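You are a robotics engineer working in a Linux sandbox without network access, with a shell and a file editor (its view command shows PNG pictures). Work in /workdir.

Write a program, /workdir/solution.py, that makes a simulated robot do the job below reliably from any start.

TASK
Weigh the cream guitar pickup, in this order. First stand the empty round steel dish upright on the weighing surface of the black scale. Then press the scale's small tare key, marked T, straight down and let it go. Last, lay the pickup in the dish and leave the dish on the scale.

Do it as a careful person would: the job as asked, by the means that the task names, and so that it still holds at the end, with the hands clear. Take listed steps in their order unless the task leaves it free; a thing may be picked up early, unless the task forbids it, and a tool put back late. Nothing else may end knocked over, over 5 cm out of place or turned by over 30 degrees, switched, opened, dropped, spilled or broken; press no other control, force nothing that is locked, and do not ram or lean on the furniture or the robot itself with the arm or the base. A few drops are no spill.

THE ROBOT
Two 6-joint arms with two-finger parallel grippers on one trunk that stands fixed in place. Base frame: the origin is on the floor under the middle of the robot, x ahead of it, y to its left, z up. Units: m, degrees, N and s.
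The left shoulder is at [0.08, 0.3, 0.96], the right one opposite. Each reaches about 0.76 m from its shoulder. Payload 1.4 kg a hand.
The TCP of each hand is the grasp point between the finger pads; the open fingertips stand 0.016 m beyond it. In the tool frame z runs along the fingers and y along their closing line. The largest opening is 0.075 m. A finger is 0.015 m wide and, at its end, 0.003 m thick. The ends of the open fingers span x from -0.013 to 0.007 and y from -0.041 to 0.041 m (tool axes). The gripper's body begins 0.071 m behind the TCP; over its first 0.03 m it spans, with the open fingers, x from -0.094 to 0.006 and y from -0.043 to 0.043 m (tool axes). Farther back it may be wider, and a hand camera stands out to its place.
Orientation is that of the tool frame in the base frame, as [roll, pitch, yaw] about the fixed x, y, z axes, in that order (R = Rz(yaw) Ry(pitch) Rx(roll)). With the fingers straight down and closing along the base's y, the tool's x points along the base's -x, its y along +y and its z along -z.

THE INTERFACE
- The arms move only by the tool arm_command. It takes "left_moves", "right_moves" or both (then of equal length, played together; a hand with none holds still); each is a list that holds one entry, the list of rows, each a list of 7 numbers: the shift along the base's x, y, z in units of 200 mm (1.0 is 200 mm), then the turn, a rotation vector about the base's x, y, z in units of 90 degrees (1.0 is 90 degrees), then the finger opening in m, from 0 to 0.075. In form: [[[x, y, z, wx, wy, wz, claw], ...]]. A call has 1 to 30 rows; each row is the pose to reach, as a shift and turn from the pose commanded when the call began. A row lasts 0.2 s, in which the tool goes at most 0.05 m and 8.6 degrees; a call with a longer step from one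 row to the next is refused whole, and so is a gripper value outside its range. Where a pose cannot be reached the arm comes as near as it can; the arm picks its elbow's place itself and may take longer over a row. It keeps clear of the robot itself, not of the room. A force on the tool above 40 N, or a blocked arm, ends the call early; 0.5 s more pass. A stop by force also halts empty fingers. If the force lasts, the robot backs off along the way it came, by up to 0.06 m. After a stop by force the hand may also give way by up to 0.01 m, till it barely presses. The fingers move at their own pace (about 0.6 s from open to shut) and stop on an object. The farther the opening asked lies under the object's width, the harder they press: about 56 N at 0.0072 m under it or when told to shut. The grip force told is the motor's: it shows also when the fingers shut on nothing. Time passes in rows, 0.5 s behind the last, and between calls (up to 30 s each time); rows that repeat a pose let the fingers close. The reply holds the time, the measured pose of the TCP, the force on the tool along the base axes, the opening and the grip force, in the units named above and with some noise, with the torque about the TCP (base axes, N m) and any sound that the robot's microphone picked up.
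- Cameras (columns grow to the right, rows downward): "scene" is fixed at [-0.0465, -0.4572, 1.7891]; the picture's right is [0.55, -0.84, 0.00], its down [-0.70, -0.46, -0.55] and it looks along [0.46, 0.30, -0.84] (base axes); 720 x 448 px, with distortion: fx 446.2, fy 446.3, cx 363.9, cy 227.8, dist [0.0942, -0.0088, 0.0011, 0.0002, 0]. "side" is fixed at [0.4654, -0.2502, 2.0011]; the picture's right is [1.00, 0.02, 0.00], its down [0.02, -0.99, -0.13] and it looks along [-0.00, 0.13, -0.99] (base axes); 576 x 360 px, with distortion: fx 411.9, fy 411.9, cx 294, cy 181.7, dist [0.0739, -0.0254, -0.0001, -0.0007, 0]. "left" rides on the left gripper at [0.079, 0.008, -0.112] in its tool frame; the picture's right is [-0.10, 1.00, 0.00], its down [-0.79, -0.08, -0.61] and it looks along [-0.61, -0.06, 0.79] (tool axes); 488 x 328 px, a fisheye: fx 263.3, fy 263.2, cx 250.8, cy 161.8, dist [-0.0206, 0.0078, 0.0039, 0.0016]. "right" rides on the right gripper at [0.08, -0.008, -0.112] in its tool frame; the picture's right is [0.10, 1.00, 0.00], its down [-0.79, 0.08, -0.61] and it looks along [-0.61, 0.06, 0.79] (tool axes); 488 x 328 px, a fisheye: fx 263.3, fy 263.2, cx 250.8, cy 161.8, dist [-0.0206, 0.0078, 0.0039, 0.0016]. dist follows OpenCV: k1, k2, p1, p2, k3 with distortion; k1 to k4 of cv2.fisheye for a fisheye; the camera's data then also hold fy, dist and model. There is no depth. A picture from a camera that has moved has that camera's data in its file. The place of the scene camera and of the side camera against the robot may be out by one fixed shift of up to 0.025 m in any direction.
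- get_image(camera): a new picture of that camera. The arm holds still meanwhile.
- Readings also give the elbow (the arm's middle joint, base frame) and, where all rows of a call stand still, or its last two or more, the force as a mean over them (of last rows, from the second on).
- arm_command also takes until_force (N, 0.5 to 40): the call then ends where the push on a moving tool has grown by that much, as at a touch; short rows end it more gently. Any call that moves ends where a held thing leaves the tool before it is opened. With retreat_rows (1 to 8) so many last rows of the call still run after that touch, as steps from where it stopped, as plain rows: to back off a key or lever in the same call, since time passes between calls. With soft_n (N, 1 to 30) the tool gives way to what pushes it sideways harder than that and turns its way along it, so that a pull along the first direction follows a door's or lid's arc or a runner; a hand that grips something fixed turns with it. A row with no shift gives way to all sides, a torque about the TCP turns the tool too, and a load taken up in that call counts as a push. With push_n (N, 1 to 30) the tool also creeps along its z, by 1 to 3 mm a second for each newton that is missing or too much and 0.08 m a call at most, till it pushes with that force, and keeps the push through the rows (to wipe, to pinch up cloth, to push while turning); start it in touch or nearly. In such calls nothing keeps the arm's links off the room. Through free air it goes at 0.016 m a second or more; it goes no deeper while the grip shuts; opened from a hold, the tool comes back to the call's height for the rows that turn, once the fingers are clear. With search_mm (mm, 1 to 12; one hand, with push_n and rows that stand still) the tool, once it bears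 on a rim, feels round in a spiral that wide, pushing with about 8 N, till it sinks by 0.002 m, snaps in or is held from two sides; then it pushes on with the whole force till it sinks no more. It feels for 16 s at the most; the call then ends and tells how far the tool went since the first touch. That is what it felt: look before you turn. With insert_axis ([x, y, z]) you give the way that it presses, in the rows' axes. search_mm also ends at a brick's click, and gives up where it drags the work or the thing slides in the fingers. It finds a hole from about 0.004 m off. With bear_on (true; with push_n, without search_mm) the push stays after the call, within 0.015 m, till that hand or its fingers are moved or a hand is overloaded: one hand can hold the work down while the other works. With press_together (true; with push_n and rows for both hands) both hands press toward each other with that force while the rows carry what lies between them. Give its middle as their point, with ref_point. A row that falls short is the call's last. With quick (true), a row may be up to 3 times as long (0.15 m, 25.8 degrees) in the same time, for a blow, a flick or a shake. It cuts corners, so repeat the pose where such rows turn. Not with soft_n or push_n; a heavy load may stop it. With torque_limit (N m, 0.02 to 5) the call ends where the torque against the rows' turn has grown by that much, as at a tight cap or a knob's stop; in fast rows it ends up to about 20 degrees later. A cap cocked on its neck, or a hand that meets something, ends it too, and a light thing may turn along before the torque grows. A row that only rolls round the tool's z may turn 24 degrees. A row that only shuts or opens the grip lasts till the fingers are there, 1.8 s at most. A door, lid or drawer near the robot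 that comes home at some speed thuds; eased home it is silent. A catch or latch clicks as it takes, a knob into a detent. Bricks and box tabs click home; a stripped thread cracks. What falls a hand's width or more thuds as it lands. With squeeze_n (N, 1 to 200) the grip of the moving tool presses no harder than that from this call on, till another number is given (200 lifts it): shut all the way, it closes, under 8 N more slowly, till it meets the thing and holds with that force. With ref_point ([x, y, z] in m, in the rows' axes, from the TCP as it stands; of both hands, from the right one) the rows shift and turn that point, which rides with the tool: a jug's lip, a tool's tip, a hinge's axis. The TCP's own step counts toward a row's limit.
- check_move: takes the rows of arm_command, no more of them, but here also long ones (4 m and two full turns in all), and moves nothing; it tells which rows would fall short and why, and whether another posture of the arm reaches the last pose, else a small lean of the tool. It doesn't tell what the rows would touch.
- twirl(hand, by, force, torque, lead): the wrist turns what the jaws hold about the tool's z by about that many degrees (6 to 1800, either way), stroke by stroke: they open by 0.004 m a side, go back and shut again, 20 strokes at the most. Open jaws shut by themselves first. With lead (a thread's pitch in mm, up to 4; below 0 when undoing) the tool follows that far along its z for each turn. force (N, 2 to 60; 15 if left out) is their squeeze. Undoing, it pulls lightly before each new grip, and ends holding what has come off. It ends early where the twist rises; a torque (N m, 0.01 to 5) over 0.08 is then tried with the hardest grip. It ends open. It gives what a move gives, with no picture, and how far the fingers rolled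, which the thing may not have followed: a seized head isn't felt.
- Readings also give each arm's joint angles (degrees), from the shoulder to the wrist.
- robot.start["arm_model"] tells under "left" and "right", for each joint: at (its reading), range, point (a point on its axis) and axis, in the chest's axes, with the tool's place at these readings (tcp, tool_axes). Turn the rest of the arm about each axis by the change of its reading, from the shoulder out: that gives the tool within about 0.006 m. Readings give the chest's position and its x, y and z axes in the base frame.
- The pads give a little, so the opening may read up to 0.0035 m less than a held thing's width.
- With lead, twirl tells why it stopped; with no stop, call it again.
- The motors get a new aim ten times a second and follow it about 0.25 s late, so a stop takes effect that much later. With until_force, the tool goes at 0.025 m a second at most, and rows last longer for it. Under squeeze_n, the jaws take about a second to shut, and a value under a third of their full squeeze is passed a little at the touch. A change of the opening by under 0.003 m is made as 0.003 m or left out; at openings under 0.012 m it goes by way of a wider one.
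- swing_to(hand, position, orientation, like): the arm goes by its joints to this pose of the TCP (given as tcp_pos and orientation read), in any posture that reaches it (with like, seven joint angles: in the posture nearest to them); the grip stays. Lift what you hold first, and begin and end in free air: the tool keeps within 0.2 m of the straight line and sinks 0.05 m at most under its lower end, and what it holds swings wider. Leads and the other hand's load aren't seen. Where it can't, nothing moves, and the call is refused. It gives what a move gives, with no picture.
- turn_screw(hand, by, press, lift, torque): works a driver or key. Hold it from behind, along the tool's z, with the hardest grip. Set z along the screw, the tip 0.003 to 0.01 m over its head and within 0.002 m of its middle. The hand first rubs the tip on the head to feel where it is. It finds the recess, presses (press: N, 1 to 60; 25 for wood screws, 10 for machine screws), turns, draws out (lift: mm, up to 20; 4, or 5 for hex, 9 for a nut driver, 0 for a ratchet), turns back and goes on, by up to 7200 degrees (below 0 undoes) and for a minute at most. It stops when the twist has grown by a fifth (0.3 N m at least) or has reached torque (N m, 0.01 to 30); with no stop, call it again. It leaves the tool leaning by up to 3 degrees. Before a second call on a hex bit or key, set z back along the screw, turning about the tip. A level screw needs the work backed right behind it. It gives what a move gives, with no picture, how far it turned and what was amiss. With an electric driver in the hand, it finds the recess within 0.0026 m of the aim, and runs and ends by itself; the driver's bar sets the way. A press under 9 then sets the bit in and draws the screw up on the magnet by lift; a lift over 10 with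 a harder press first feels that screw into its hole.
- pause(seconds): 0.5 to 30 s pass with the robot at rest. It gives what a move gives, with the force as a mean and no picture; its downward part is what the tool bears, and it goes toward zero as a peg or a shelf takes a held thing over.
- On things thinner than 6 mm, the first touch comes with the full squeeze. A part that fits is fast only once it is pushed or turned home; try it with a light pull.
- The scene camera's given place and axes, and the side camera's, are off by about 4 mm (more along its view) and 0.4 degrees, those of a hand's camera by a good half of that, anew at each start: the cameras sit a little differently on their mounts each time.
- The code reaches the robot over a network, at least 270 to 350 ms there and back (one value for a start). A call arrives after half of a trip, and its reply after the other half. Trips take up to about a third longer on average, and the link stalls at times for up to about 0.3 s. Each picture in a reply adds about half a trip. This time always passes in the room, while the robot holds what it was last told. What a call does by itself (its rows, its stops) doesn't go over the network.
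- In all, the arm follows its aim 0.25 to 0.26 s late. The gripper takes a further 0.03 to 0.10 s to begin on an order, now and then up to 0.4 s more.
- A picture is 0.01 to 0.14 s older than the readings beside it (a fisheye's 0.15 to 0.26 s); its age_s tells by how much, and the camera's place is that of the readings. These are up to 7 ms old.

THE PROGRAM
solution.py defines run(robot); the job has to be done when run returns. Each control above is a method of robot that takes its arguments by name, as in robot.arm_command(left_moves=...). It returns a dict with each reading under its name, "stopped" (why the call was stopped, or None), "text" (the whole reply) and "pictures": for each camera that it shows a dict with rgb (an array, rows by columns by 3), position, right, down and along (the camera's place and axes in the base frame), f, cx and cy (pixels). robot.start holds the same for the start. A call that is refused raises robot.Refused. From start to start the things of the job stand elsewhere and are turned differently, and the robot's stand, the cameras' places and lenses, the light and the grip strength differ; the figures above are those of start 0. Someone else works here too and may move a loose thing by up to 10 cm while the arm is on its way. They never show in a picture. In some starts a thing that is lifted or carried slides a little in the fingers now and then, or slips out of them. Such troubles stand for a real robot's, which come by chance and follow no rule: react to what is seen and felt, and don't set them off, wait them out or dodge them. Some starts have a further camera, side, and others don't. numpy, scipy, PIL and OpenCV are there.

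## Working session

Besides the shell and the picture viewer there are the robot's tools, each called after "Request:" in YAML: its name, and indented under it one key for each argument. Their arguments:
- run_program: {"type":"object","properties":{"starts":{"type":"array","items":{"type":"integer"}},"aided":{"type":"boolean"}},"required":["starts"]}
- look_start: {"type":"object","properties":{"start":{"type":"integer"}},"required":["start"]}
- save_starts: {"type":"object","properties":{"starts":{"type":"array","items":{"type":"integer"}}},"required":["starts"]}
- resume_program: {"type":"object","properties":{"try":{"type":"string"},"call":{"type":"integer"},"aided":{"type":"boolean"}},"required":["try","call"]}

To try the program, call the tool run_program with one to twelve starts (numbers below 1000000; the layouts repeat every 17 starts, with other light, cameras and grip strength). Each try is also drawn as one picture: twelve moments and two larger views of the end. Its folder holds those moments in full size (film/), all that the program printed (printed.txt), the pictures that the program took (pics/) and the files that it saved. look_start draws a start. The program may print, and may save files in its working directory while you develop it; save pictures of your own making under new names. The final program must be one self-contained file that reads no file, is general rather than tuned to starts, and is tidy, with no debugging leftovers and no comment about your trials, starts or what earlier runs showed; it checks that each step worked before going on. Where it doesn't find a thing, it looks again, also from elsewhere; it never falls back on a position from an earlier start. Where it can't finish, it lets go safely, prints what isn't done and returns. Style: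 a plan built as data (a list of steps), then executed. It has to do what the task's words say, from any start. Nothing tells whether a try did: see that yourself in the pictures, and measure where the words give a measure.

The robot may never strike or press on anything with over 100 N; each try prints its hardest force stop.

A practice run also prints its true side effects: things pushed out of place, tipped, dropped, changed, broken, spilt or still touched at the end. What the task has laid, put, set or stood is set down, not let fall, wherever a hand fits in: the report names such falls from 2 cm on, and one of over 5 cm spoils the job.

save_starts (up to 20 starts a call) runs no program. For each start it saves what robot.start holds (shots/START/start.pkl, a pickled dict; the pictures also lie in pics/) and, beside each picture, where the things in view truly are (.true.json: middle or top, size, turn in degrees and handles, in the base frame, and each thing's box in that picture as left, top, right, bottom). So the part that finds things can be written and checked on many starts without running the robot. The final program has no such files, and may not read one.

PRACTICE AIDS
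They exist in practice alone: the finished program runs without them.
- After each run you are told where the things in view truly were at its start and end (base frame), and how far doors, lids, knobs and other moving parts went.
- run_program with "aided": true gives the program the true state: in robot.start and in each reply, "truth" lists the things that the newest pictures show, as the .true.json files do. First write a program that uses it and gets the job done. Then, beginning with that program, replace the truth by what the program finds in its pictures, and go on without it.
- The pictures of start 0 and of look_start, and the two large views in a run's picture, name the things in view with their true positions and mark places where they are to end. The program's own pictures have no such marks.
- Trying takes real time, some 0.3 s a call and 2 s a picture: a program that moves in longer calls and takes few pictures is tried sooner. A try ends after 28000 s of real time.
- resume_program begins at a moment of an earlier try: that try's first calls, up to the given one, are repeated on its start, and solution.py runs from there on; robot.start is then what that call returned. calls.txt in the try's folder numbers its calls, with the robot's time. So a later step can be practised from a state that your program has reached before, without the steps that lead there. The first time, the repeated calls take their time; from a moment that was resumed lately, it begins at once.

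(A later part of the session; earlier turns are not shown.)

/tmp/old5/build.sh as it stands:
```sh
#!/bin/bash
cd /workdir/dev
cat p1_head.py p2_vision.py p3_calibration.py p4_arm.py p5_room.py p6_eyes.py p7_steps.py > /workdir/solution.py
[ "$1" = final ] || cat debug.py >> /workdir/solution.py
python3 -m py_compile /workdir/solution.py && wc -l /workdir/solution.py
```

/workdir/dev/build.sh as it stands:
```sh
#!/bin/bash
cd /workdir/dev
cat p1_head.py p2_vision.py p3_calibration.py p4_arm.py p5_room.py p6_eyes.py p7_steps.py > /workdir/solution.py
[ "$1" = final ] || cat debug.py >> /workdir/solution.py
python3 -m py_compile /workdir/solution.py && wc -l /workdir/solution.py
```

```bash
cd /workdir/dev; cat p5_room.py p6_eyes.py
```

```text
# ---------------------------------------------------------------- the bench and what stands on it

DISH_POINTS = np.vstack([ring(*circle, 16) for circle in (DISH_RIM, DISH_FLOOR, DISH_FOOT)])
PICKUP_POINTS = np.vstack([lattice([np.linspace(-1, 1, 5) * PICKUP_HALF[0], np.array([-1, 1]) * PICKUP_HALF[1],
                                    (0, PICKUP_HEIGHT)]), lattice([(-PICKUP_TABS, PICKUP_TABS), (0,), (0,)])])
SCALE_POINTS = lattice([np.array([-1, 1]) * half for half in SCALE_HALF] + [(0,)])


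def scale_distance(points):
    return box_distance(points, np.append(SCALE_HALF, SCALE_HEIGHT))


def dish_distance(points):
    """Distance from the dish's wall."""
    section = np.stack([np.hypot(points[..., 0], points[..., 1]), points[..., 2]], -1) - DISH_FLOOR
    wall = DISH_WALL - DISH_FLOOR
    nearest = np.clip(section @ wall / (wall @ wall), 0, 1)[..., None] * wall
    return np.linalg.norm(section - nearest, axis=-1)


def pickup_distance(points):
    return box_distance(points, np.append(PICKUP_HALF, PICKUP_HEIGHT))


# A way to pinch the pickup: the yaw of the closing line from across it, the share of the usual deviations allowed,
# how far the fingertips may stay short of its middle, and their height.
Pinch = namedtuple("Pinch", "grip yaw freedom backs height")
ACROSS = Pinch(BY_SIDES, 0, 1.0, (0, 0.007, 0.014), 0.004)
LENGTHWISE = Pinch(BY_ENDS, 90, 0.4, (0.002, 0.006, 0.01), 0.006)
PINCHES_ON_SIDE = (Pinch(BY_FACES, 0, 1.5, (-0.007, 0, 0.007), 0.014),
                   LENGTHWISE._replace(backs=(-0.005, -0.002), height=0.024))  # above the tabs
PINCHES_ON_BACK = ACROSS, LENGTHWISE._replace(backs=(0.018,))  # beside the tabs

# mark: the point to look at; play: how far its pose may be off at a second look, as a shift and a rotation vector
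Thing = namedtuple("Thing", "finder least_score points distance mark play pinches", defaults=[None])
THINGS = {
    "scale": Thing(SCALE, 0.6, SCALE_POINTS, scale_distance, 0.6 * DISPLAY_MIDDLE, [0.006, 0.006, 0, 0, 0, 2]),
    "dish": Thing(DISH, 0.43, DISH_POINTS, dish_distance, ORIGIN, [0.004, 0.004, 0.002, 0.7, 0.7, 0]),
    "pickup": Thing(PICKUP, 0.55, PICKUP_POINTS, pickup_distance, ORIGIN, [0.004, 0.004, 0, 0, 0, 3],
                    (ACROSS, LENGTHWISE)),
}
ON_SIDE, ON_BACK = (THINGS["pickup"]._replace(finder=PickupBlock(roll), least_score=0.65, pinches=pinches)
                    for roll, pinches in ((90, PINCHES_ON_SIDE), (180, PINCHES_ON_BACK)))
LENIENCE = 0.8  # this share of the least score is enough where a thing is known to be
GRAZING_PLAY = [0.002, 0.002, 0.002, 0, 0, 1]  # of the pickup, seen from just above
HANGING_PLAY = [0.001, 0.001, 0.003, 4, 4, 1]  # of the dish about the fingers that pinch it


class Room:
    """Where the things are believed to be. What lies behind them is unknown, so the hand keeps out of there."""

    def __init__(self):
        self.bench = BENCH_HEIGHT
        self.things, self.poses = dict(THINGS), {}
        self.seen = set()  # the things that a picture has shown since they were last disturbed
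        self.released = {}  # where things have left the fingers
        self.depth = NEAR_DEPTH  # how far ahead the bench is known to be free

    def put(self, name, pose):
        """Record a thing that a picture shows."""
        self.poses[name] = pose
        self.seen.add(name)

    def free_up_to(self, name):
        """The bench is free as far back as a loose thing stands on it."""
        pose = self.poses[name]
        if name != "scale" and pose.p[2] < self.bench + SCALE_HEIGHT / 4:
            self.depth = max(self.depth, pose.carry(THINGS[name].points)[:, 0].max())

    def in_dish(self, point):
        return "dish" in self.poses and flat_distance(point, self.poses["dish"].p) < DISH_FLOOR[0]

    def support(self, name, point):
        """The height at which a thing would stand at this place."""
        if name == "pickup" and self.in_dish(point):
            return self.poses["dish"].p[2] + DISH_INSIDE
        on_scale = "scale" in self.poses and box_distance(self.poses["scale"].local(point), SCALE_HALF) < 0
        return self.bench + SCALE_HEIGHT * on_scale

    def room_ahead(self, points):
        room = self.depth - points[..., 0]
        if "scale" in self.poses:
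            room = np.maximum(room, -box_distance(self.poses["scale"].local(points), SCALE_HALF + 0.02))
        return room

    def crowding(self, points, margins, ignore):
        """0 where all points keep their margins, 1 where one touches something."""
        distances = [THINGS[name].distance(pose.local(points))
                     for name, pose in self.poses.items() if name not in ignore]
        distances += [points[..., 2] - self.bench, self.room_ahead(points) + margins]
        return np.maximum(1 - np.min(distances, axis=0) / margins, 0).max(-1)


# ---------------------------------------------------------------- choosing poses

def leaning(tilt=0.0, side=0.0, roll=0.0):
    """Fingers down, rolled about themselves, then leant sideways and tilted toward +x."""
    return turn(Y_AXIS, -tilt) @ turn(X_AXIS, side) @ turn(UP, roll) @ FINGERS_DOWN


def tip_at(point, R):
    """Tool poses with the fingertips at a point."""
    return Pose(point - apply(R, FINGERTIP), R)


def raised(poses, height):
    """Poses drawn back, half upward and half along the fingers, till they are that much higher."""
    way = UP - poses.R[..., 2]
    return poses.shifted(way * height / way[..., 2:])


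class Planner:
    """Picks tool poses from candidates. A strain of 0 is comfortable; from 1 on a pose is impossible."""

    def __init__(self, arm, room):
        self.arm, self.room = arm, room

    def strain(self, poses, opening, margin, ignore=(), load=None):
        """How near poses come to the arm's limits or to things; load is the points of a held thing."""
        joints, spare = self.arm.solve(poses)
        strain = np.maximum(1 - spare / 5, 0)
        able = strain < 1
        hand = hand_points(opening) if load is None else np.vstack([hand_points(opening), load])
        wrist = self.arm.chain.forward(joints[able] * [1, 1, 1, 1, 1, 0]).carry(lattice(WRIST))
        margins = margin + 0.04 * np.linalg.norm(np.vstack([hand, lattice(WRIST)]), axis=-1)
        points = np.concatenate([poses.take(able).carry(hand), wrist], axis=-2)
        strain[able] = np.hypot(strain[able], self.room.crowding(points, margins, ignore))
        return strain

    def approach_strain(self, poses, *args):
        """The worst strain on the way down to poses."""
        strain = self.strain(poses, *args)
        for share in (1, 0.6, 0.3):
            able = strain < 1
            strain[able] = np.maximum(strain[able], self.strain(raised(poses.take(able), share * HOVER), *args))
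        return strain

    @staticmethod
    def cost(strain, dislike=0.0):
        return np.where(strain < 0.8, 8 * strain ** 2 + dislike, np.inf)

    @staticmethod
    def best(poses, costs):
        return poses.take(costs.argmin()), costs.min()

    @staticmethod
    def feasible(choice, what):
        """The pose of a (pose, cost) pair, if it can be taken at all."""
        if np.isinf(choice[1]):
            raise Trouble(f"there is no way to {what}")
        return choice[0]

    def facing(self, point):
        return turn(UP, self.arm.chain.bearing(point))

    def travel(self, goal, ignore=(), load=None):
        """Go to a pose by the joints, arched as much as is needed to stay clear."""
        arm = self.arm
        start, end = arm.wanted, arm.solve(goal)[0]
        direct = arm.calibration.tool(start + SHARES * (end - start), arm.calibration.state)
        arches = np.array([0, 0.02, 0.04, 0.07])
        ways = [raised(direct, arch * np.sin(np.pi * SHARES)) for arch in arches]
        strains = [np.mean(self.strain(way, arm.opening, 0.025, ignore, load) ** 4) ** 0.25 for way in ways]
        step, trim = (0.025, np.zeros(6)) if load is None else (0.015, arm.trim)
        arm.follow(ways[np.argmin(strains + arches)], step, trim)

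    def waiting_pose(self):
        return Pose(WAITING_PLACE, self.facing(WAITING_PLACE) @ leaning(15))

    def viewpoint(self, target, roll):
        """The best tool pose, rolled about as asked, from which the target shows clear of the fingers; its cost."""
        tilt, side, rolls, distance, short = grid(range(0, 50, 5), (-20, -10, 0, 10, 20),
                                                  roll + np.arange(-45, 46, 15), (0.23, 0.26), (0, 0.05, 0.12))
        facing, mount = self.facing(target), self.arm.calibration.given_mount
        R = facing @ leaning(tilt, side, rolls)
        sight = mount.R @ unit([0, -0.33, 1])
        poses = Pose(target - short[:, None] * facing[:, 0] - apply(R, mount.p + distance[:, None] * sight), R)
        dislike = 3 * (1 + apply(R, sight)[:, 2]) + np.abs(rolls - roll) / 60 + np.abs(side) / 100 + short * 30
        return self.best(poses, self.cost(self.strain(poses, WIDE_OPEN, 0.03), dislike))

    def dish_hand(self, dish, hold):
        """The best tool pose for the dish to be at a pose with this hold, turned any way and tipped a bit; its cost."""
        yaw, tip = grid(range(-90, 91, 10), (0, 4, 8, 12))
        tipped = Pose(hold.p, turn(Y_AXIS, -tip) @ hold.R)
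        poses = dish @ standing(0, 0, 0, self.arm.chain.bearing(dish.p) - dish.yaw + yaw) @ tipped
        strain = self.approach_strain(poses, BY_WALL.opening, 0.006, ["dish"])
        return self.best(poses, self.cost(strain, np.abs(yaw) / 90 + (tip / 6) ** 2))

    def dish_grasp(self, dish, goal):
        """A pinch of the dish's wall that serves both where it stands and where it is to go; its cost."""
        wall = np.array([-DISH_WALL[0], 0, DISH_WALL[1]]) + 0.007 * leaning(DISH_FLARE)[:, 2]
        choices = []
        for roll, lean in zip(*grid((-90, 90), (10, 20, 28, 35, 42))):
            hold = Pose(wall, turn(Y_AXIS, -DISH_FLARE) @ turn(UP, roll) @ leaning(lean))
            (grasp, here), (_, there) = self.dish_hand(dish, hold), self.dish_hand(goal, hold)
            choices.append((grasp, here + there + abs(lean - 20) / 40))
        return min(choices, key=lambda choice: choice[1])

    def key_hand(self, key):
        """The best tool pose that sets the tip of the shut fingers on the key; its cost."""
        tilt, roll = grid(range(14, 45, 3), range(-45, 46, 15))
        poses = tip_at(key, self.facing(key) @ turn(UP, roll) @ leaning(tilt))
        strain = self.approach_strain(poses, 0, 0.008, ["scale"])
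        return self.best(poses, self.cost(strain, tilt / 20 + np.abs(roll) / 60))

    def pickup_hand(self, dish, hold, grip):
        """The best tool pose for the pickup to lie in the dish with this hold; its cost."""
        ahead, aside, yaw, tip = grid((-0.018, -0.012, -0.006, 0, 0.006), (-0.008, 0, 0.008), range(-90, 91, 15),
                                      (-3, 0, 3, 6, 9))
        facing = self.facing(dish.p)
        lift = DISH_INSIDE + PICKUP_TABS * np.abs(np.sin(np.radians(tip)))
        away = standing(0, 0, 0, angle_about(UP, hold.R[:, 2], X_AXIS)) @ hold
        poses = Pose(dish.p + np.stack([ahead, aside, lift], -1) @ facing.T,
                     facing @ turn(UP, yaw) @ turn(Y_AXIS, -tip)) @ away
        strain = self.approach_strain(poses, min(grip.most_gap + 0.007, WIDE_OPEN), 0.004, ["pickup"])
        dislike = np.hypot(ahead, aside) / 0.015 + np.abs(yaw) / 120 + np.abs(tip) / 6
        return self.best(poses, self.cost(strain, dislike))

    def pickup_grasp(self, pickup, dish):
        """A pinch of the pickup that serves both where it lies and in the dish; its cost and its grip."""
        choices = []
        for grip, yaw, freedom, backs, height in self.room.things["pickup"].pinches:
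            flip, skew, cant = grid((0, 180), *(np.linspace(-most, most, 5) * freedom for most in (16, 10)))
            lift = UP * (height + grip.opening / 2 * np.abs(np.sin(np.radians(cant))))[:, None]
            frames = pickup @ Pose(lift, turn(UP, yaw + flip + skew) @ turn(X_AXIS, cant))
            awkward = ((skew / 10) ** 2 + (cant / 6) ** 2) / freedom + 1 - freedom
            for lean, back in zip(*grid((10, 20, 28, 34, 40, 44, 47), backs)):
                hold = tip_at(-back * X_AXIS, leaning(lean))
                strain = self.approach_strain(frames @ hold, grip.opening, 0.002, ["pickup"])
                grasp, cost = self.best(frames @ hold, self.cost(strain, awkward + abs(back) / 0.015 + abs(lean - 20) / 30))
                if cost < min((choice[1] for choice in choices), default=np.inf):
                    cost += self.pickup_hand(dish, pickup.inverse() @ grasp, grip)[1]
                choices.append((grasp, cost, grip))
        return min(choices, key=lambda choice: choice[1])


# ---------------------------------------------------------------- finding things

def within_reach(pose):
    return box_distance(pose.p - BENCH_MIDDLE, BENCH_HALF) < 0


class Eyes:
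    """Finds things with the cameras and keeps the room's record of them."""

    def __init__(self, robot, arm, room, planner):
        self.robot, self.arm, self.room, self.planner = robot, arm, room, planner
        self.fixed_views = {name: View(picture) for name, picture in robot.start["pictures"].items()
                            if name in FIXED_CAMERAS}
        self.roll = 0  # of the hand about its fingers, which sets the side that the camera looks from
        self.scale_seen = False  # in the newest view
        self.shows_weight = None  # on the display in the newest view; None where it could not be read
        arm.calibration.learn_mount(View(robot.start["pictures"][HAND]), arm.gap)

    def picture(self, camera):
        return self.robot.get_image(camera=camera)["pictures"][camera]

    def view(self):
        """What the hand's camera shows past the fingers."""
        view = View(self.picture(HAND), self.arm.camera)
        for part in hand_parts(self.arm.gap):
            view.hide(self.arm.pose.carry(part))
        return view

    def look(self):
        """A view that also improves the calibration if it shows the scale."""
        self.arm.calibration.forget(Calibration.SLACK, 0)
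        view = self.view()
        self.scale_seen, self.shows_weight = False, None
        if "scale" in self.room.poses:
            self.sight_scale(view, self.room.poses["scale"].at(DISPLAY_MIDDLE), 0.03)
        return view

    def past_dish(self, view):
        """The view without the dish, which hides and mirrors other things."""
        past = copy.deepcopy(view)
        if "dish" in self.room.poses:
            past.hide(self.room.poses["dish"].carry(DISH_POINTS))
        return past

    def sight_scale(self, view, middle, half):
        """Measure the scale if its display shows within a square round a point."""
        calibration, room, past = self.arm.calibration, self.room, self.past_dish(view)
        hits = [hit for pattern in (SCALE, LADEN_SCALE) for hit in pattern.find(past, middle, half, room.bench)]
        if "scale" in room.poses:
            hits.append(refine(LADEN_SCALE, past, room.poses["scale"], THINGS["scale"].play))
        for score, guess in best_first(hits)[:3]:
            if score > THINGS["scale"].least_score and calibration.learn_scale(past, self.arm.joints, guess):
                scale = calibration.scale(calibration.state)
                room.bench, view.pose = scale.p[2], self.arm.camera
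                room.put("scale", scale)
                self.scale_seen, self.shows_weight = True, display_shows_weight(view, scale)
                return

    def hits(self, name, finder, view, near, half):
        """(score, pose) of the likely places within a square round a point, on whatever would bear the thing there."""
        room = self.room
        levels = {room.support(name, point) for point in area(near, half, half / 3, 0).reshape(-1, 3)}
        return [hit for z in levels for hit in finder.find(view, near, half, z) if room.support(name, hit[1].p) == z]

    def choose(self, name, hits):
        """The pose of the best hit that is good enough, else None."""
        room = self.room
        for score, pose in best_first(hits):
            known = name in room.seen and flat_distance(pose.p, room.poses[name].p) < 0.015
            if within_reach(pose) and score > room.things[name].least_score * (LENIENCE if known else 1):
                return pose
        return None

    def tumbled_pickup(self, view, near, half, postures, rival=0):
        """The pickup's pose if it lies within the square in one of these ways; the room notes which."""
        past = self.past_dish(view)
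        for score, pose, thing in best_first((*hit, thing) for thing in postures
                                             for hit in self.hits("pickup", thing.finder, past, near, half)):
            if within_reach(pose) and score > max(thing.least_score, rival):
                self.room.things["pickup"] = thing
                return pose
        return None

    def spot(self, name, view, near, half):
        """The pose of a thing if the view shows it within a square round a point, else None."""
        room = self.room
        if name == "scale":
            if not self.scale_seen:
                self.sight_scale(view, near, half + 0.03)
            return room.poses["scale"] if self.scale_seen else None
        room.things[name] = THINGS[name]
        pose = self.choose(name, self.hits(name, THINGS[name].finder, view, near, half))
        if name not in room.released:
            return pose
        if name == "dish":
            return pose or self.choose(name, DISH.find_fallen(view, room.released[name], 0.06, room.bench))
        if pose:  # its face on edge may pass for its top
            return self.tumbled_pickup(view, pose.p, 0.04, [ON_SIDE], PICKUP.score(view, pose)) or pose
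        return self.tumbled_pickup(view, near, half, [ON_SIDE, ON_BACK])

    def measure(self, name, view, expected, play=None, pivot=ORIGIN):
        """The exact pose of a thing that should be at about the expected one."""
        thing = self.room.things[name]
        score, pose = refine(thing.finder, view, expected, play or thing.play, pivot)
        if score < LENIENCE * thing.least_score:
            self.room.seen.discard(name)
            raise Trouble(f"the {name} is not where it was")
        return pose

    def suggestions(self, name):
        """Places that the fixed cameras suggest; those that they agree on come first."""
        thing = THINGS[name]
        hits = [(score / thing.least_score, pose.at(thing.mark)) for view in self.fixed_views.values()
                for score, pose in thing.finder.find(view, BENCH_MIDDLE, BENCH_HALF[1], self.room.bench)
                if within_reach(pose)]
        rated = [(sum(other ** 4 for other, at in hits if flat_distance(at, place) < 0.06), place)
                 for _, place in hits]
        places = []
        for _, place in best_first(rated):
            if all(flat_distance(place, earlier) > 0.06 for earlier in places):
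                places.append(place)
        return places[:3]

    def places(self, name):
        """Where to look for a thing: where it was, where the fixed cameras suggest, then all over the bench."""
        if name in self.room.poses:
            yield self.room.poses[name].at(THINGS[name].mark)
        else:
            yield from self.suggestions(name)[:1]
        self.planner.travel(self.planner.waiting_pose())
        self.fixed_views = {camera: View(self.picture(camera)) for camera in self.fixed_views}
        yield from self.suggestions(name)
        for y in np.linspace(-0.75, 0.75, 5) * BENCH_HALF[1]:
            yield BENCH_MIDDLE + y * Y_AXIS

    def look_at(self, place, roll):
        """A view of a place, or None if the hand cannot get to see it."""
        pose, cost = self.planner.viewpoint(np.append(place[:2], self.room.support("pickup", place)), roll)
        if np.isinf(cost):
            return None
        self.arm.opening = WIDE_OPEN
        self.planner.travel(pose)
        return self.look()

    def change_side(self):
        self.roll = wrapped(self.roll + 40, 120)

    def sight(self, name, place):
        """Look for a thing round a place, and again if it lies off to a side; returns its pose or None."""
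        for _ in range(3):
            view = self.look_at(place, self.roll)
            pose = view and self.spot(name, view, place, 0.13)
            if pose is None:
                break
            self.room.put(name, pose)
            aimed, place = place, pose.at(THINGS[name].mark)
            if flat_distance(aimed, place) < 0.05:
                self.room.free_up_to(name)
                return pose
        self.room.seen.discard(name)
        self.change_side()
        return None

    def search(self, name):
        """Look for a thing in one place after another; tells whether it was found."""
        return any(self.sight(name, place) for place in self.places(name))

    def locate(self, name):
        if not self.search(name):
            raise Trouble(f"the {name} is nowhere to be seen")
        return self.room.poses[name]
```

```bash
cd /workdir/dev; cat p7_steps.py; cat debug.py; cat hook_tumble.py; cat brief.sh
```

```text
# ---------------------------------------------------------------- the job

# hold: the tool's pose on the thing; refuge: the tool's pose for putting it down if something goes wrong
Load = namedtuple("Load", "grip hold refuge")


class Job:
    """The steps of the job, the checks that they are done, and the handling that they share."""

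    def __init__(self, robot):
        self.arm, self.room = Arm(robot), Room()
        self.planner = Planner(self.arm, self.room)
        self.eyes = Eyes(robot, self.arm, self.room, self.planner)
        self.load = None
        self.calibrated = self.tared = False

    def approach(self, grip, grasp):
        """Bring the open fingers round a thing; another look on the way corrects the grasp."""
        arm, poses, name = self.arm, self.room.poses, grip.name
        hold = poses[name].inverse() @ grasp
        arm.opening = grip.opening
        self.planner.travel(raised(grasp, HOVER))
        poses[name] = self.eyes.measure(name, self.eyes.look(), poses[name])
        self.room.seen.discard(name)
        arm.settle(raised(poses[name] @ hold, JUST_ABOVE))
        if not (self.straddle(hold) if grip is BY_ENDS else self.descend(poses[name] @ hold)):
            raise Trouble(f"the fingers do not get round the {name}")

    def descend(self, grasp):
        """Go down to a grasp; tells whether the fingers got there."""
        return self.arm.settle(grasp, tries=1, most=0.009) < 0.006

    def straddle(self, hold):
        """The pickup's ends leave little room: centre the fingers by sight, and again if one comes down on its top."""
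        arm, poses = self.arm, self.room.poses
        tool, finder = arm.goal, self.room.things["pickup"].finder
        for _ in range(3):
            top = refine(finder, self.eyes.view(), poses["pickup"], GRAZING_PLAY)[1].at(UP * PICKUP_HEIGHT)
            poses["pickup"] = poses["pickup"].shifted(tool.R[:, 1] * np.clip(tool.local(top)[1], -0.003, 0.003))
            arm.settle(raised(poses["pickup"] @ hold, JUST_ABOVE))
            if self.descend(poses["pickup"] @ hold):
                return True
            tool = arm.pose
        return False

    def holding(self):
        return self.load.grip.least_gap < self.arm.gap < self.load.grip.most_gap

    def check_grip(self):
        if not self.holding():
            raise Trouble(f"the fingers do not hold the {self.load.grip.name}")

    def take(self, grip, grasp):
        """Grip a thing with this tool pose and lift it."""
        arm, room, name = self.arm, self.room, grip.name
        self.approach(grip, grasp)
        self.load = Load(grip, room.poses[name].inverse() @ arm.pose, arm.pose)
        arm.grip(0.0)
        self.check_grip()
        lifted = raised(arm.pose, max(room.bench + CARRY - room.poses[name].p[2], 0.02))
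        arm.move(lifted, trim=arm.trim_for(lifted, UP * grip.weight))
        arm.settle(lifted, 0.004)
        self.check_grip()

    def set_down(self, rest):
        """Lower the load till its support bears it, with the tool at about this pose, and let go."""
        arm = self.arm
        arm.move(raised(rest, 0.008), 0.006)
        arm.move(rest, 0.003, np.zeros(6))
        for _ in range(6):
            if not arm.lower(0.004):
                break
        self.let_go()

    def let_go(self):
        arm, room, (grip, hold, _) = self.arm, self.room, self.load
        thing = arm.pose @ hold.inverse()
        room.poses[grip.name] = standing(*thing.p[:2], room.support(grip.name, thing.p), thing.yaw)
        room.released[grip.name] = thing.p
        self.load = None
        arm.relax()
        arm.grip(min(arm.gap + grip.release, WIDE_OPEN))
        self.back_off()

    def back_off(self):
        self.arm.relax()
        self.arm.move(raised(self.arm.goal, HOVER))

    def recover(self):
        """After a trouble: put back what the hand still holds, get the fingers clear, and take a new point of view."""
        self.eyes.change_side()
        if self.load is None:
            if self.arm.pose.p[2] < self.room.bench + 0.08:
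                self.back_off()
        elif self.holding():
            self.arm.move(raised(self.load.refuge, CARRY))
            self.set_down(self.load.refuge)
        else:
            self.let_go()

    def dish_hold(self):
        """Measure how the dish hangs in the fingers; the dish's x is taken to point away from them."""
        self.check_grip()
        tool, hold = self.arm.pose, self.load.hold
        hold = self.eyes.measure("dish", self.eyes.view(), tool @ hold.inverse(), HANGING_PLAY, hold.p).inverse() @ tool
        self.load = self.load._replace(hold=standing(0, 0, 0, angle_about(UP, -hold.p, X_AXIS)) @ hold)
        return self.load.hold

    def survey(self):
        """Find the scale, calibrate the arm on it from three sides, and see whether the pickup is in the way."""
        arm = self.arm
        arm.move(arm.goal.shifted(UP * max(BENCH_HEIGHT + 0.095 - arm.goal.p[2], 0)), 0.025)
        self.planner.travel(self.planner.waiting_pose())
        scale = self.eyes.locate("scale")
        for roll in (-70, 70):
            self.eyes.look_at(scale.at(THINGS["scale"].mark), roll)
            if not self.eyes.scale_seen:
                scale = self.eyes.locate("scale")
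        self.eyes.search("pickup")  # for now the dish may hide it
        self.calibrated = True

    def move_dish(self):
        arm, planner = self.arm, self.planner
        dish = self.eyes.locate("dish")
        if self.dish_on_scale():
            return
        self.tared = self.tared and self.pickup_in_dish()
        goal = standing(*self.room.poses["scale"].at(PAN_MIDDLE), 0)
        self.take(BY_WALL, planner.feasible(planner.dish_grasp(dish, goal), "take the dish"))
        hold = self.dish_hold()
        rest = planner.feasible(planner.dish_hand(goal, hold), "set the dish down")
        above = rest.shifted(UP * (CARRY - SCALE_HEIGHT))
        arm.follow(between(arm.goal @ hold.inverse(), above @ hold.inverse()) @ hold, 0.015)
        self.load = self.load._replace(refuge=rest)
        arm.settle(above, 0.004)
        self.set_down(planner.feasible(planner.dish_hand(goal, self.dish_hold()), "set the dish down"))
        self.eyes.locate("dish")

    def press_key(self):
        arm, room, planner, eyes = self.arm, self.room, self.planner, self.eyes
        eyes.locate("scale")
        if not self.dish_on_scale():
            return
        press = planner.feasible(planner.key_hand(room.poses["scale"].at(KEY_TOP)), "reach the key")
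        arm.opening = 0.0
        planner.travel(raised(press, HOVER))
        arm.settle(press.shifted(UP * 0.025))
        eyes.look()
        if not eyes.scale_seen:
            raise Trouble("the scale is not where it was")
        press = tip_at(room.poses["scale"].at(KEY_TOP), press.R)
        arm.settle(press.shifted(UP * 0.015))
        arm.settle(press.shifted(UP * 0.008))
        for _ in range(7):
            arm.lower(0.004)
            clicked = "click" in arm.reading["text"]
            if clicked:
                break
        trim = arm.trim
        arm.move(arm.goal, trim=trim + arm.trim_for(press, -UP * KEY_FORCE))
        arm.move(press.shifted(UP * 0.025), trim=trim)
        eyes.locate("scale")
        self.tared = clicked if eyes.shows_weight is None else not eyes.shows_weight

    def find_pickup(self):
        """A pickup that has tumbled in the shiny dish cannot be made out; then the display tells that it is there."""
        eyes, last = self.eyes, self.room.poses.get("pickup")
        if "pickup" in self.room.released and self.room.in_dish(last.p):
            if any(eyes.sight("pickup", last.p) for _ in range(2)):
                return
            eyes.locate("scale")
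            if eyes.shows_weight:
                self.room.put("pickup", last)
                return
        eyes.locate("pickup")

    def move_pickup(self):
        planner, room = self.planner, self.room
        self.find_pickup()
        if self.pickup_in_dish():
            return
        *choice, grip = planner.pickup_grasp(room.poses["pickup"], room.poses["dish"])
        self.take(grip, planner.feasible(choice, "take the pickup"))
        hold = self.load.hold
        rest = planner.feasible(planner.pickup_hand(room.poses["dish"], hold, grip), "lay the pickup down")
        planner.travel(raised(rest, HOVER), ["pickup"], hold.inverse().carry(PICKUP_POINTS))
        self.arm.settle(raised(rest, HOVER), 0.004)
        expected = room.poses["dish"]
        rest = rest.shifted(self.eyes.measure("dish", self.eyes.view(), expected).p - expected.p)
        self.arm.settle(raised(rest, 0.02), 0.003)
        self.set_down(rest)
        self.eyes.locate("dish")
        self.find_pickup()

    def withdraw(self):
        self.planner.travel(self.planner.waiting_pose())

    def surveyed(self):
        return self.calibrated

    def dish_on_scale(self):
        poses = self.room.poses
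        return "dish" in self.room.seen and flat_distance(poses["dish"].p, poses["scale"].at(PAN_MIDDLE)) < 0.02

    def scale_tared(self):
        return self.tared

    def pickup_in_dish(self):
        room, pickup = self.room, self.room.poses.get("pickup")
        return "pickup" in room.seen and room.in_dish(pickup.p) and pickup.p[2] > room.poses["dish"].p[2]

    def hand_clear(self):
        return flat_distance(self.arm.pose.p, WAITING_PLACE) < 0.04


Step = namedtuple("Step", "name act done tries")
PLAN = [
    Step("survey the bench", Job.survey, Job.surveyed, 3),
    Step("stand the dish on the scale", Job.move_dish, Job.dish_on_scale, 8),
    Step("press the tare key", Job.press_key, Job.scale_tared, 5),
    Step("lay the pickup in the dish", Job.move_pickup, Job.pickup_in_dish, 8),
    Step("take the hand away", Job.withdraw, Job.hand_clear, 3),
]


def attempt(job, name, *actions):
    """Carry out actions one after another; tells whether that went without trouble."""
    try:
        for action in actions:
            action(job)
        return True
    except Trouble as trouble:
        print(f"Trying to {name}: {trouble}.")
        return False


def run(robot):
    """Always work on the first step that is not done, so that one which has come undone is done again."""
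    job = Job(robot)
    tries = dict.fromkeys(PLAN, 0)
    while left := [step for step in PLAN if not step.done(job)]:
        step = left[0]
        if tries[step] == step.tries:
            attempt(job, "get clear", Job.recover, Job.withdraw)
            print("Not done:", "; ".join(step.name for step in PLAN if not step.done(job)))
            return
        tries[step] += 1
        if not attempt(job, step.name, step.act):
            attempt(job, "get clear", Job.recover)
    print("Done: the pickup lies in the dish on the tared scale.")


# ======== development logging (not part of the final program)
import functools, pickle as _pickle, traceback as _tb, time as _time
_LOG, _REC = open("dbg.txt", "w"), []
np.set_printoptions(linewidth=220, suppress=True, precision=1)
_TRUTH, _CMD = {}, []
def _say(*a):
    print(*a, file=_LOG, flush=True)
def _mm(v):
    return np.round(np.asarray(v) * 1e3, 1)
class _Robot:
    def __init__(self, robot):
        self._r, self.start, self.Refused, self.n = robot, robot.start, robot.Refused, 0
        self._truth(robot.start)
    def _truth(self, reply):
        for o in reply.get("truth") or []:
            _TRUTH[o["name"]] = o
    def __getattr__(self, name):
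        def call(**kw):
            self.n += 1
            reply = getattr(self._r, name)(**kw)
            self._truth(reply)
            return reply
        return call
def _wrap(cls, name, after):
    f = getattr(cls, name, None)
    if f is None: return
    @functools.wraps(f)
    def g(self, *a, **k):
        out = f(self, *a, **k)
        after(self, out, *a, **k)
        return out
    setattr(cls, name, g)
def _cmd(arm, out, rows, **k):
    r = arm.reading
    _CMD.append(dict(n=arm.robot.n, rows=np.array(rows), k=k, read=tuple(arm.read_pose), joints=r["right_joint angles"], F=r["right_ft_force"], T=r["right_ft_torque"], gap=r["right_finger_gap"], stopped=r["stopped"], t=r["time"]))
    extra = [l for l in r["text"].split("\n") if not l.startswith(("left_", "right_", "right joints", "left joints", "chest", "time", "truth")) and l.strip()]
    _say(f"  #{arm.robot.n} t{r['time']:.0f} n{len(rows)} g{_mm(arm.goal.p)} e{_mm(arm.pose.p - arm.goal.p)} a{apart(arm.pose, arm.goal)[1]:.1f} F{np.array(r['right_ft_force'])} gap {r['right_finger_gap']*1e3:.1f}/{r['right_grasp_force']:.0f}", k or "", r["stopped"] or "", " ".join(extra)[:200])
def _settle(arm, out, goal, *a, **k):
    _say(f" settle {out*1e3:.1f} trim {arm.trim} q {arm.joints}")
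_NAMES = {"dish": "steel parts dish", "pickup": "cream humbucker pickup", "scale": "bench scale"}
def _err(name, pose, room):
    t, pan = _TRUTH.get(_NAMES[name]), _TRUTH.get("bench scale pan")
    if t is None or pan is None or "scale" not in room.poses: return ""
    mid = pose.at(UP * {"dish": .021, "pickup": .009, "scale": .009}[name])
    return f"ERR {_mm(room.poses['scale'].local(mid) - PAN_MIDDLE + pan['top'] - t['centre'])} yaw {wrapped(pose.yaw - room.poses['scale'].yaw - t.get('yaw', 0), 180):.1f} true tilt {t.get('tilt')}"
def _look(eyes, view, *a, **k):
    c = eyes.arm.calibration
    _say(f"LOOK #{eyes.robot.n} scale_seen {eyes.scale_seen} weight {eyes.shows_weight} q {c.state[:6]} scale {_mm(c.state[12:15])} {c.state[15]:.1f} slack {_mm(c.state[16:19])}")
    _REC.pop(); _view(eyes, view)
def _view(eyes, view):
    c = eyes.arm.calibration
    _REC.append(dict(n=eyes.robot.n, picture=eyes._last, joints=eyes.arm.joints, state=c.state.copy(), camera=tuple(view.pose), tool=tuple(eyes.arm.pose), gap=eyes.arm.gap, truth=copy.deepcopy(_TRUTH), things={k: tuple(v) for k, v in eyes.room.poses.items()}))
def _picture(eyes, out, camera):
    eyes._last = out
def _posture(name, room):
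    return {id(t): n for t, n in zip((ON_SIDE, ON_BACK), ("SIDE", "BACK"))}.get(id(room.things[name]), "")
def _spot(eyes, pose, name, view, *a, **k):
    if pose is None: return _say(f"SPOT {name} None")
    _say(f"SPOT {name} {_mm(pose.p)} {pose.yaw:.1f} score {float(eyes.room.things[name].finder.score(view, pose)):.2f}", _posture(name, eyes.room), _err(name, pose, eyes.room))
def _near(eyes, out, name, view, pose, *a):
    _say(f"MEASURE #{eyes.robot.n} {name} score {float(eyes.room.things[name].finder.score(view, out)):.2f} {_mm(out.p)} tilt {out.tilt:.1f} vs expected {_mm(out.p - pose.p)} {to_rotvec(out.R @ pose.R.T)}", _err(name, out, eyes.room))
_wrap(Arm, "command", _cmd); _wrap(Arm, "settle", _settle)
_wrap(Eyes, "picture", _picture); _wrap(Eyes, "look", _look); _wrap(Eyes, "spot", _spot); _wrap(Eyes, "measure", _near); _wrap(Eyes, "view", _view)
_wrap(Planner, "pickup_grasp", lambda p, out, *a, **k: _say(f"GRASP cost {out[1]:.1f} {out[2]}"))
def _enter(name):
    f = getattr(Job, name)
    @functools.wraps(f)
    def g(self, *a, **k):
        _say(f"== {name}")
        try:
            out = f(self, *a, **k)
        except Trouble as e:
            _say(f"== {name} TROUBLE {e}"); raise
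        if isinstance(out, (bool, np.bool_)): _say(f"== {name} -> {out}")
        return out
    setattr(Job, name, g)
for _n in "approach take set_down let_go recover survey move_dish press_key move_pickup withdraw".split():
    _enter(_n)
PLAN = [s._replace(act=getattr(Job, s.act.__name__)) for s in PLAN]
_run = run
def run(robot):
    try:
        _run(_Robot(robot))
    except Exception:
        _say(_tb.format_exc()); print("CRASH", _tb.format_exc()[-300:])
    finally:
        _pickle.dump(_REC, open("looks.pkl", "wb"))
        _pickle.dump((_CMD, {k: v for k, v in robot.start.items() if k != "pictures"}), open("cmds.pkl", "wb"))
_refine = refine
def refine(finder, view, expected, play, pivot=ORIGIN):
    s, p = _refine(finder, view, expected, play, pivot)
    if play is GRAZING_PLAY:
        _say(f"GRAZE score {s:.2f} shift in camera axes {_mm((p.p - expected.p) @ view.pose.R)}")
    return s, p


# ======== development only: drop the pickup again and again, rolled about its length, to test the recovery
_JOB, _DONE = [], []
_rng = np.random.default_rng()
_take = Job.take
def _take2(job, grip, grasp):
    _take(job, grip, grasp)
    if grip.name != "pickup": return
    _say(f"DROP-TOOK gap {job.arm.gap*1e3:.1f}")
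    if len(_DONE) >= _N: return
    _DONE.append(1)
    arm, room, hold = job.arm, job.room, job.load.hold
    n, posture = 12000, _posture("pickup", room)
    mid = np.column_stack([_rng.uniform(0.52, 0.7, n), _rng.uniform(-0.45, 0.0, n), room.bench + _rng.uniform(0.025, 0.075, n)])
    if len(_DONE) == _N and _DISH:
        mid = room.poses["dish"].p + np.column_stack([_rng.uniform(-.03, .03, n), _rng.uniform(-.03, .03, n), _rng.uniform(0.04, 0.09, n)])
    roll = _rng.choice([-1, 1], n) * _rng.uniform(*{"": (82, 105), "SIDE": (0, 8), "BACK": (0, 8) if _rng.random() < .4 else (80, 100)}[posture], n)
    poses = Pose(mid, turn(UP, _rng.uniform(0, 360, n)) @ turn(X_AXIS, roll)) @ Pose(-UP * (0.018 if posture == "SIDE" else 0.009), np.eye(3)) @ hold
    ok = job.planner.strain(poses, WIDE_OPEN, 0.006, ["pickup"], hold.inverse().carry(PICKUP_POINTS)) < 0.4
    if not (len(_DONE) == _N and _DISH):
        ok &= box_distance(room.poses["scale"].local(mid), SCALE_HALF) > 0.04
        ok &= mid[:, 0] < room.depth - 0.02
    ok &= np.abs(arm.solve(poses)[0] - arm.joints).max(-1) < 130
    if not ok.any(): return _say("DROP impossible")
    k = np.argmax(ok * (mid[:, 0] - 3 * mid[:, 2] + 4 + _rng.uniform(0, .1, n)))
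    _say(f"DROP at {_mm(mid[k])} roll {roll[k]:.0f} of {ok.sum()}")
    arm.move(raised(arm.goal, 0.04)); job.planner.travel(poses.take(k).shifted(UP * 0.05), ["pickup"], hold.inverse().carry(PICKUP_POINTS)); arm.settle(poses.take(k), 0.004)
    arm.grip(min(arm.gap + 0.02, WIDE_OPEN)); arm.move(arm.goal.shifted(UP * 0.04), 0.012, np.zeros(6)); arm.grip(0.0)
    raise Trouble("dropped")
Job.take = _take2
_grasp = Planner.pickup_grasp
def _grasp2(pl, pickup, dish):
    thing = pl.room.things["pickup"]
    if _rng.random() < 0.7:
        pl.room.things["pickup"] = thing._replace(pinches=thing.pinches[1:])
        out = _grasp(pl, pickup, dish); pl.room.things["pickup"] = thing
        if out[1] < 4: return out
    return _grasp(pl, pickup, dish)
Planner.pickup_grasp = _grasp2
PLAN[3] = PLAN[3]._replace(tries=16)
#!/bin/bash
# brief.sh RUNGLOB [from-pattern]
for r in /workdir/runs/$1; do echo "--- $(basename $r)"; awk -v p="${2:-.}" '$0~p{f=1} f' $r/dbg.txt | grep -E "^(SPOT|MEASURE|DROP|GRASP|GRAZE|Traceback|  File|[A-Za-z]*Error)|^== (survey|move_dish|press_key|move_pickup) TROUBLE" | grep -v "SPOT scale" | sed -E 's/ vs expected.*ERR/ ERR/; s/ yaw -?[0-9.]+//; s/Grip\(name=.pickup., //; s/, least_gap.*//' | cut -c1-130; done
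```

```bash
cd /workdir/dev; ./build.sh; awk 'length>120{print FILENAME": "FNR": "length}' p*.py
```

```text
1586 /workdir/solution.py
p5_room.py: 232: 124
```

Request:
run_program:
  starts: [169]
  aided: true

```text
start 169: the program ran to its end; ended at 189 s after 84 calls; force stops 0; side effects: none; picture: runs/028_start169/film.png
truly, at the start (base frame, m): steel parts dish middle [0.57, -0.362, 0.921], turned -96.0 degrees; bench scale pan top [0.664, -0.02, 0.918], turned -90.0 degrees; bench scale tare button middle [0.56, -0.075, 0.919], slid to -0.0 (shut 0.0, open 0.002); cream humbucker pickup middle [0.693, -0.285, 0.909], turned 90.0 degrees; parts dish top [0.57, -0.362, 0.914], turned -96.0 degrees; bench scale middle [0.646, -0.02, 0.909], turned -90.0 degrees
truly, at the end (base frame, m): steel parts dish middle [0.664, -0.018, 0.939], turned -97.0 degrees; bench scale pan top [0.664, -0.02, 0.918], turned -90.0 degrees; bench scale tare button middle [0.56, -0.075, 0.919], slid to -0.0 (shut 0.0, open 0.002); cream humbucker pickup middle [0.66, -0.019, 0.941], turned 115.0 degrees; parts dish top [0.664, -0.018, 0.932], turned -97.0 degrees; potentiometer middle [0.794, -0.362, 1.073], turned 180.0 degrees; amber control knob middle [0.795, -0.362, 0.993], turned -180.0 degrees; potentiometer middle [0.794, -0.265, 1.073], turned 180.0 degrees; black control knob middle [0.794, -0.265, 0.993], turned -180.0 degrees; bench scale middle [0.646, -0.02, 0.909], turned -90.0 degrees; third second parts cabinet drawer middle [0.813, -0.361, 1.002], slid to 0.0 (shut 0.0, open 0.125); second second parts cabinet drawer middle [0.813, -0.361, 1.075], slid to 0.0 (shut 0.0, open 0.125); third left parts cabinet drawer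 middle [0.813, -0.264, 1.002], slid to 0.0 (shut 0.0, open 0.125); bottom second parts cabinet drawer middle [0.813, -0.361, 0.929], slid to 0.0 (shut 0.0, open 0.125); second left parts cabinet drawer middle [0.813, -0.264, 1.075], slid to 0.0 (shut 0.0, open 0.125); third third parts cabinet drawer middle [0.813, -0.458, 1.002], slid to 0.0 (shut 0.0, open 0.125)
truly, parts that move: bench scale tare button slides from 0 (shut) to 2 (open) mm: -0 at the start, -0 to 2 on the way, -0 at the end; third second parts cabinet drawer slides from 0 (shut) to 125 (open) mm: 0 at the start, 0 to 0 on the way, 0 at the end; second second parts cabinet drawer slides from 0 (shut) to 125 (open) mm: 0 at the start, 0 to 0 on the way, 0 at the end; third left parts cabinet drawer slides from 0 (shut) to 125 (open) mm: 0 at the start, 0 to 0 on the way, 0 at the end; second left parts cabinet drawer slides from 0 (shut) to 125 (open) mm: 0 at the start, 0 to 0 on the way, 0 at the end; bottom second parts cabinet drawer slides from 0 (shut) to 125 (open) mm: 0 at the start, 0 to 0 on the way, 0 at the end; third third parts cabinet drawer slides from 0 (shut) to 125 (open) mm: 0 at the start, 0 to 0 on the way, 0 at the end; bottom left parts cabinet drawer slides from 0 (shut) to 125 (open) mm: 0 at the start, 0 to 0 on the way, 0 at the end
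Done: the pickup lies in the dish on the tared scale.
```

```bash
cd /workdir/dev; ./brief.sh "028_*"; ./build.sh; cat hook_tumble.py >> ../solution.py; echo '_N, _DISH = 5, True' >> ../solution.py
```

```text
--- 028_start169
SPOT pickup [ 688.6 -277.1  901.5] 91.2 score 0.85  ERR [-5.9 -2.1  0. ] true tilt 0
SPOT dish [ 565.4 -357.2  901.5] 0.0 score 0.61  ERR [-7.8 -2.3  0. ] true tilt 0
MEASURE #15 dish score 0.63 [ 567.4 -358.1  904.1] tilt 0.7 ERR [-5.1 -3.6  2.5] true tilt 0
MEASURE #22 dish score 0.66 [ 559.8 -369.5  937. ] tilt 3.4 ERR [-3.5 -3.1  1.4] true tilt 4
MEASURE #27 dish score 0.63 [663.7 -10.9 950.6] tilt 4.4 ERR [ 0.2 -6.   4.9] true tilt 3
SPOT dish [659.9 -10.8 919.7] 0.0 score 0.53  ERR [-0.8 -2.5  0. ] true tilt 0
SPOT pickup [ 691.1 -277.2  902.4] 90.5 score 0.84  ERR [-2.6 -2.8  0. ] true tilt 0
GRASP cost 2.7 opening=0.075
MEASURE #55 pickup score 0.86 [ 692.3 -274.2  902.4] tilt 0.0 ERR [-1.4  0.2  0. ] true tilt 0
GRAZE score 0.53 shift in camera axes [-1.9  1.9 -0.9]
MEASURE #71 dish score 0.66 [659.1 -11.1 923.7] tilt 1.6 ERR [-2.  -3.5  3.3] true tilt 0
SPOT dish [660.5 -12.5 920.6] 0.0 score 0.45  ERR [-0.3 -3.6  0. ] true tilt 0
SPOT pickup [660.3 -10.1 934.6] 115.7 score 0.89  ERR [ 3.4  0.8 -0.1] true tilt 0
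1586 /workdir/solution.py
```

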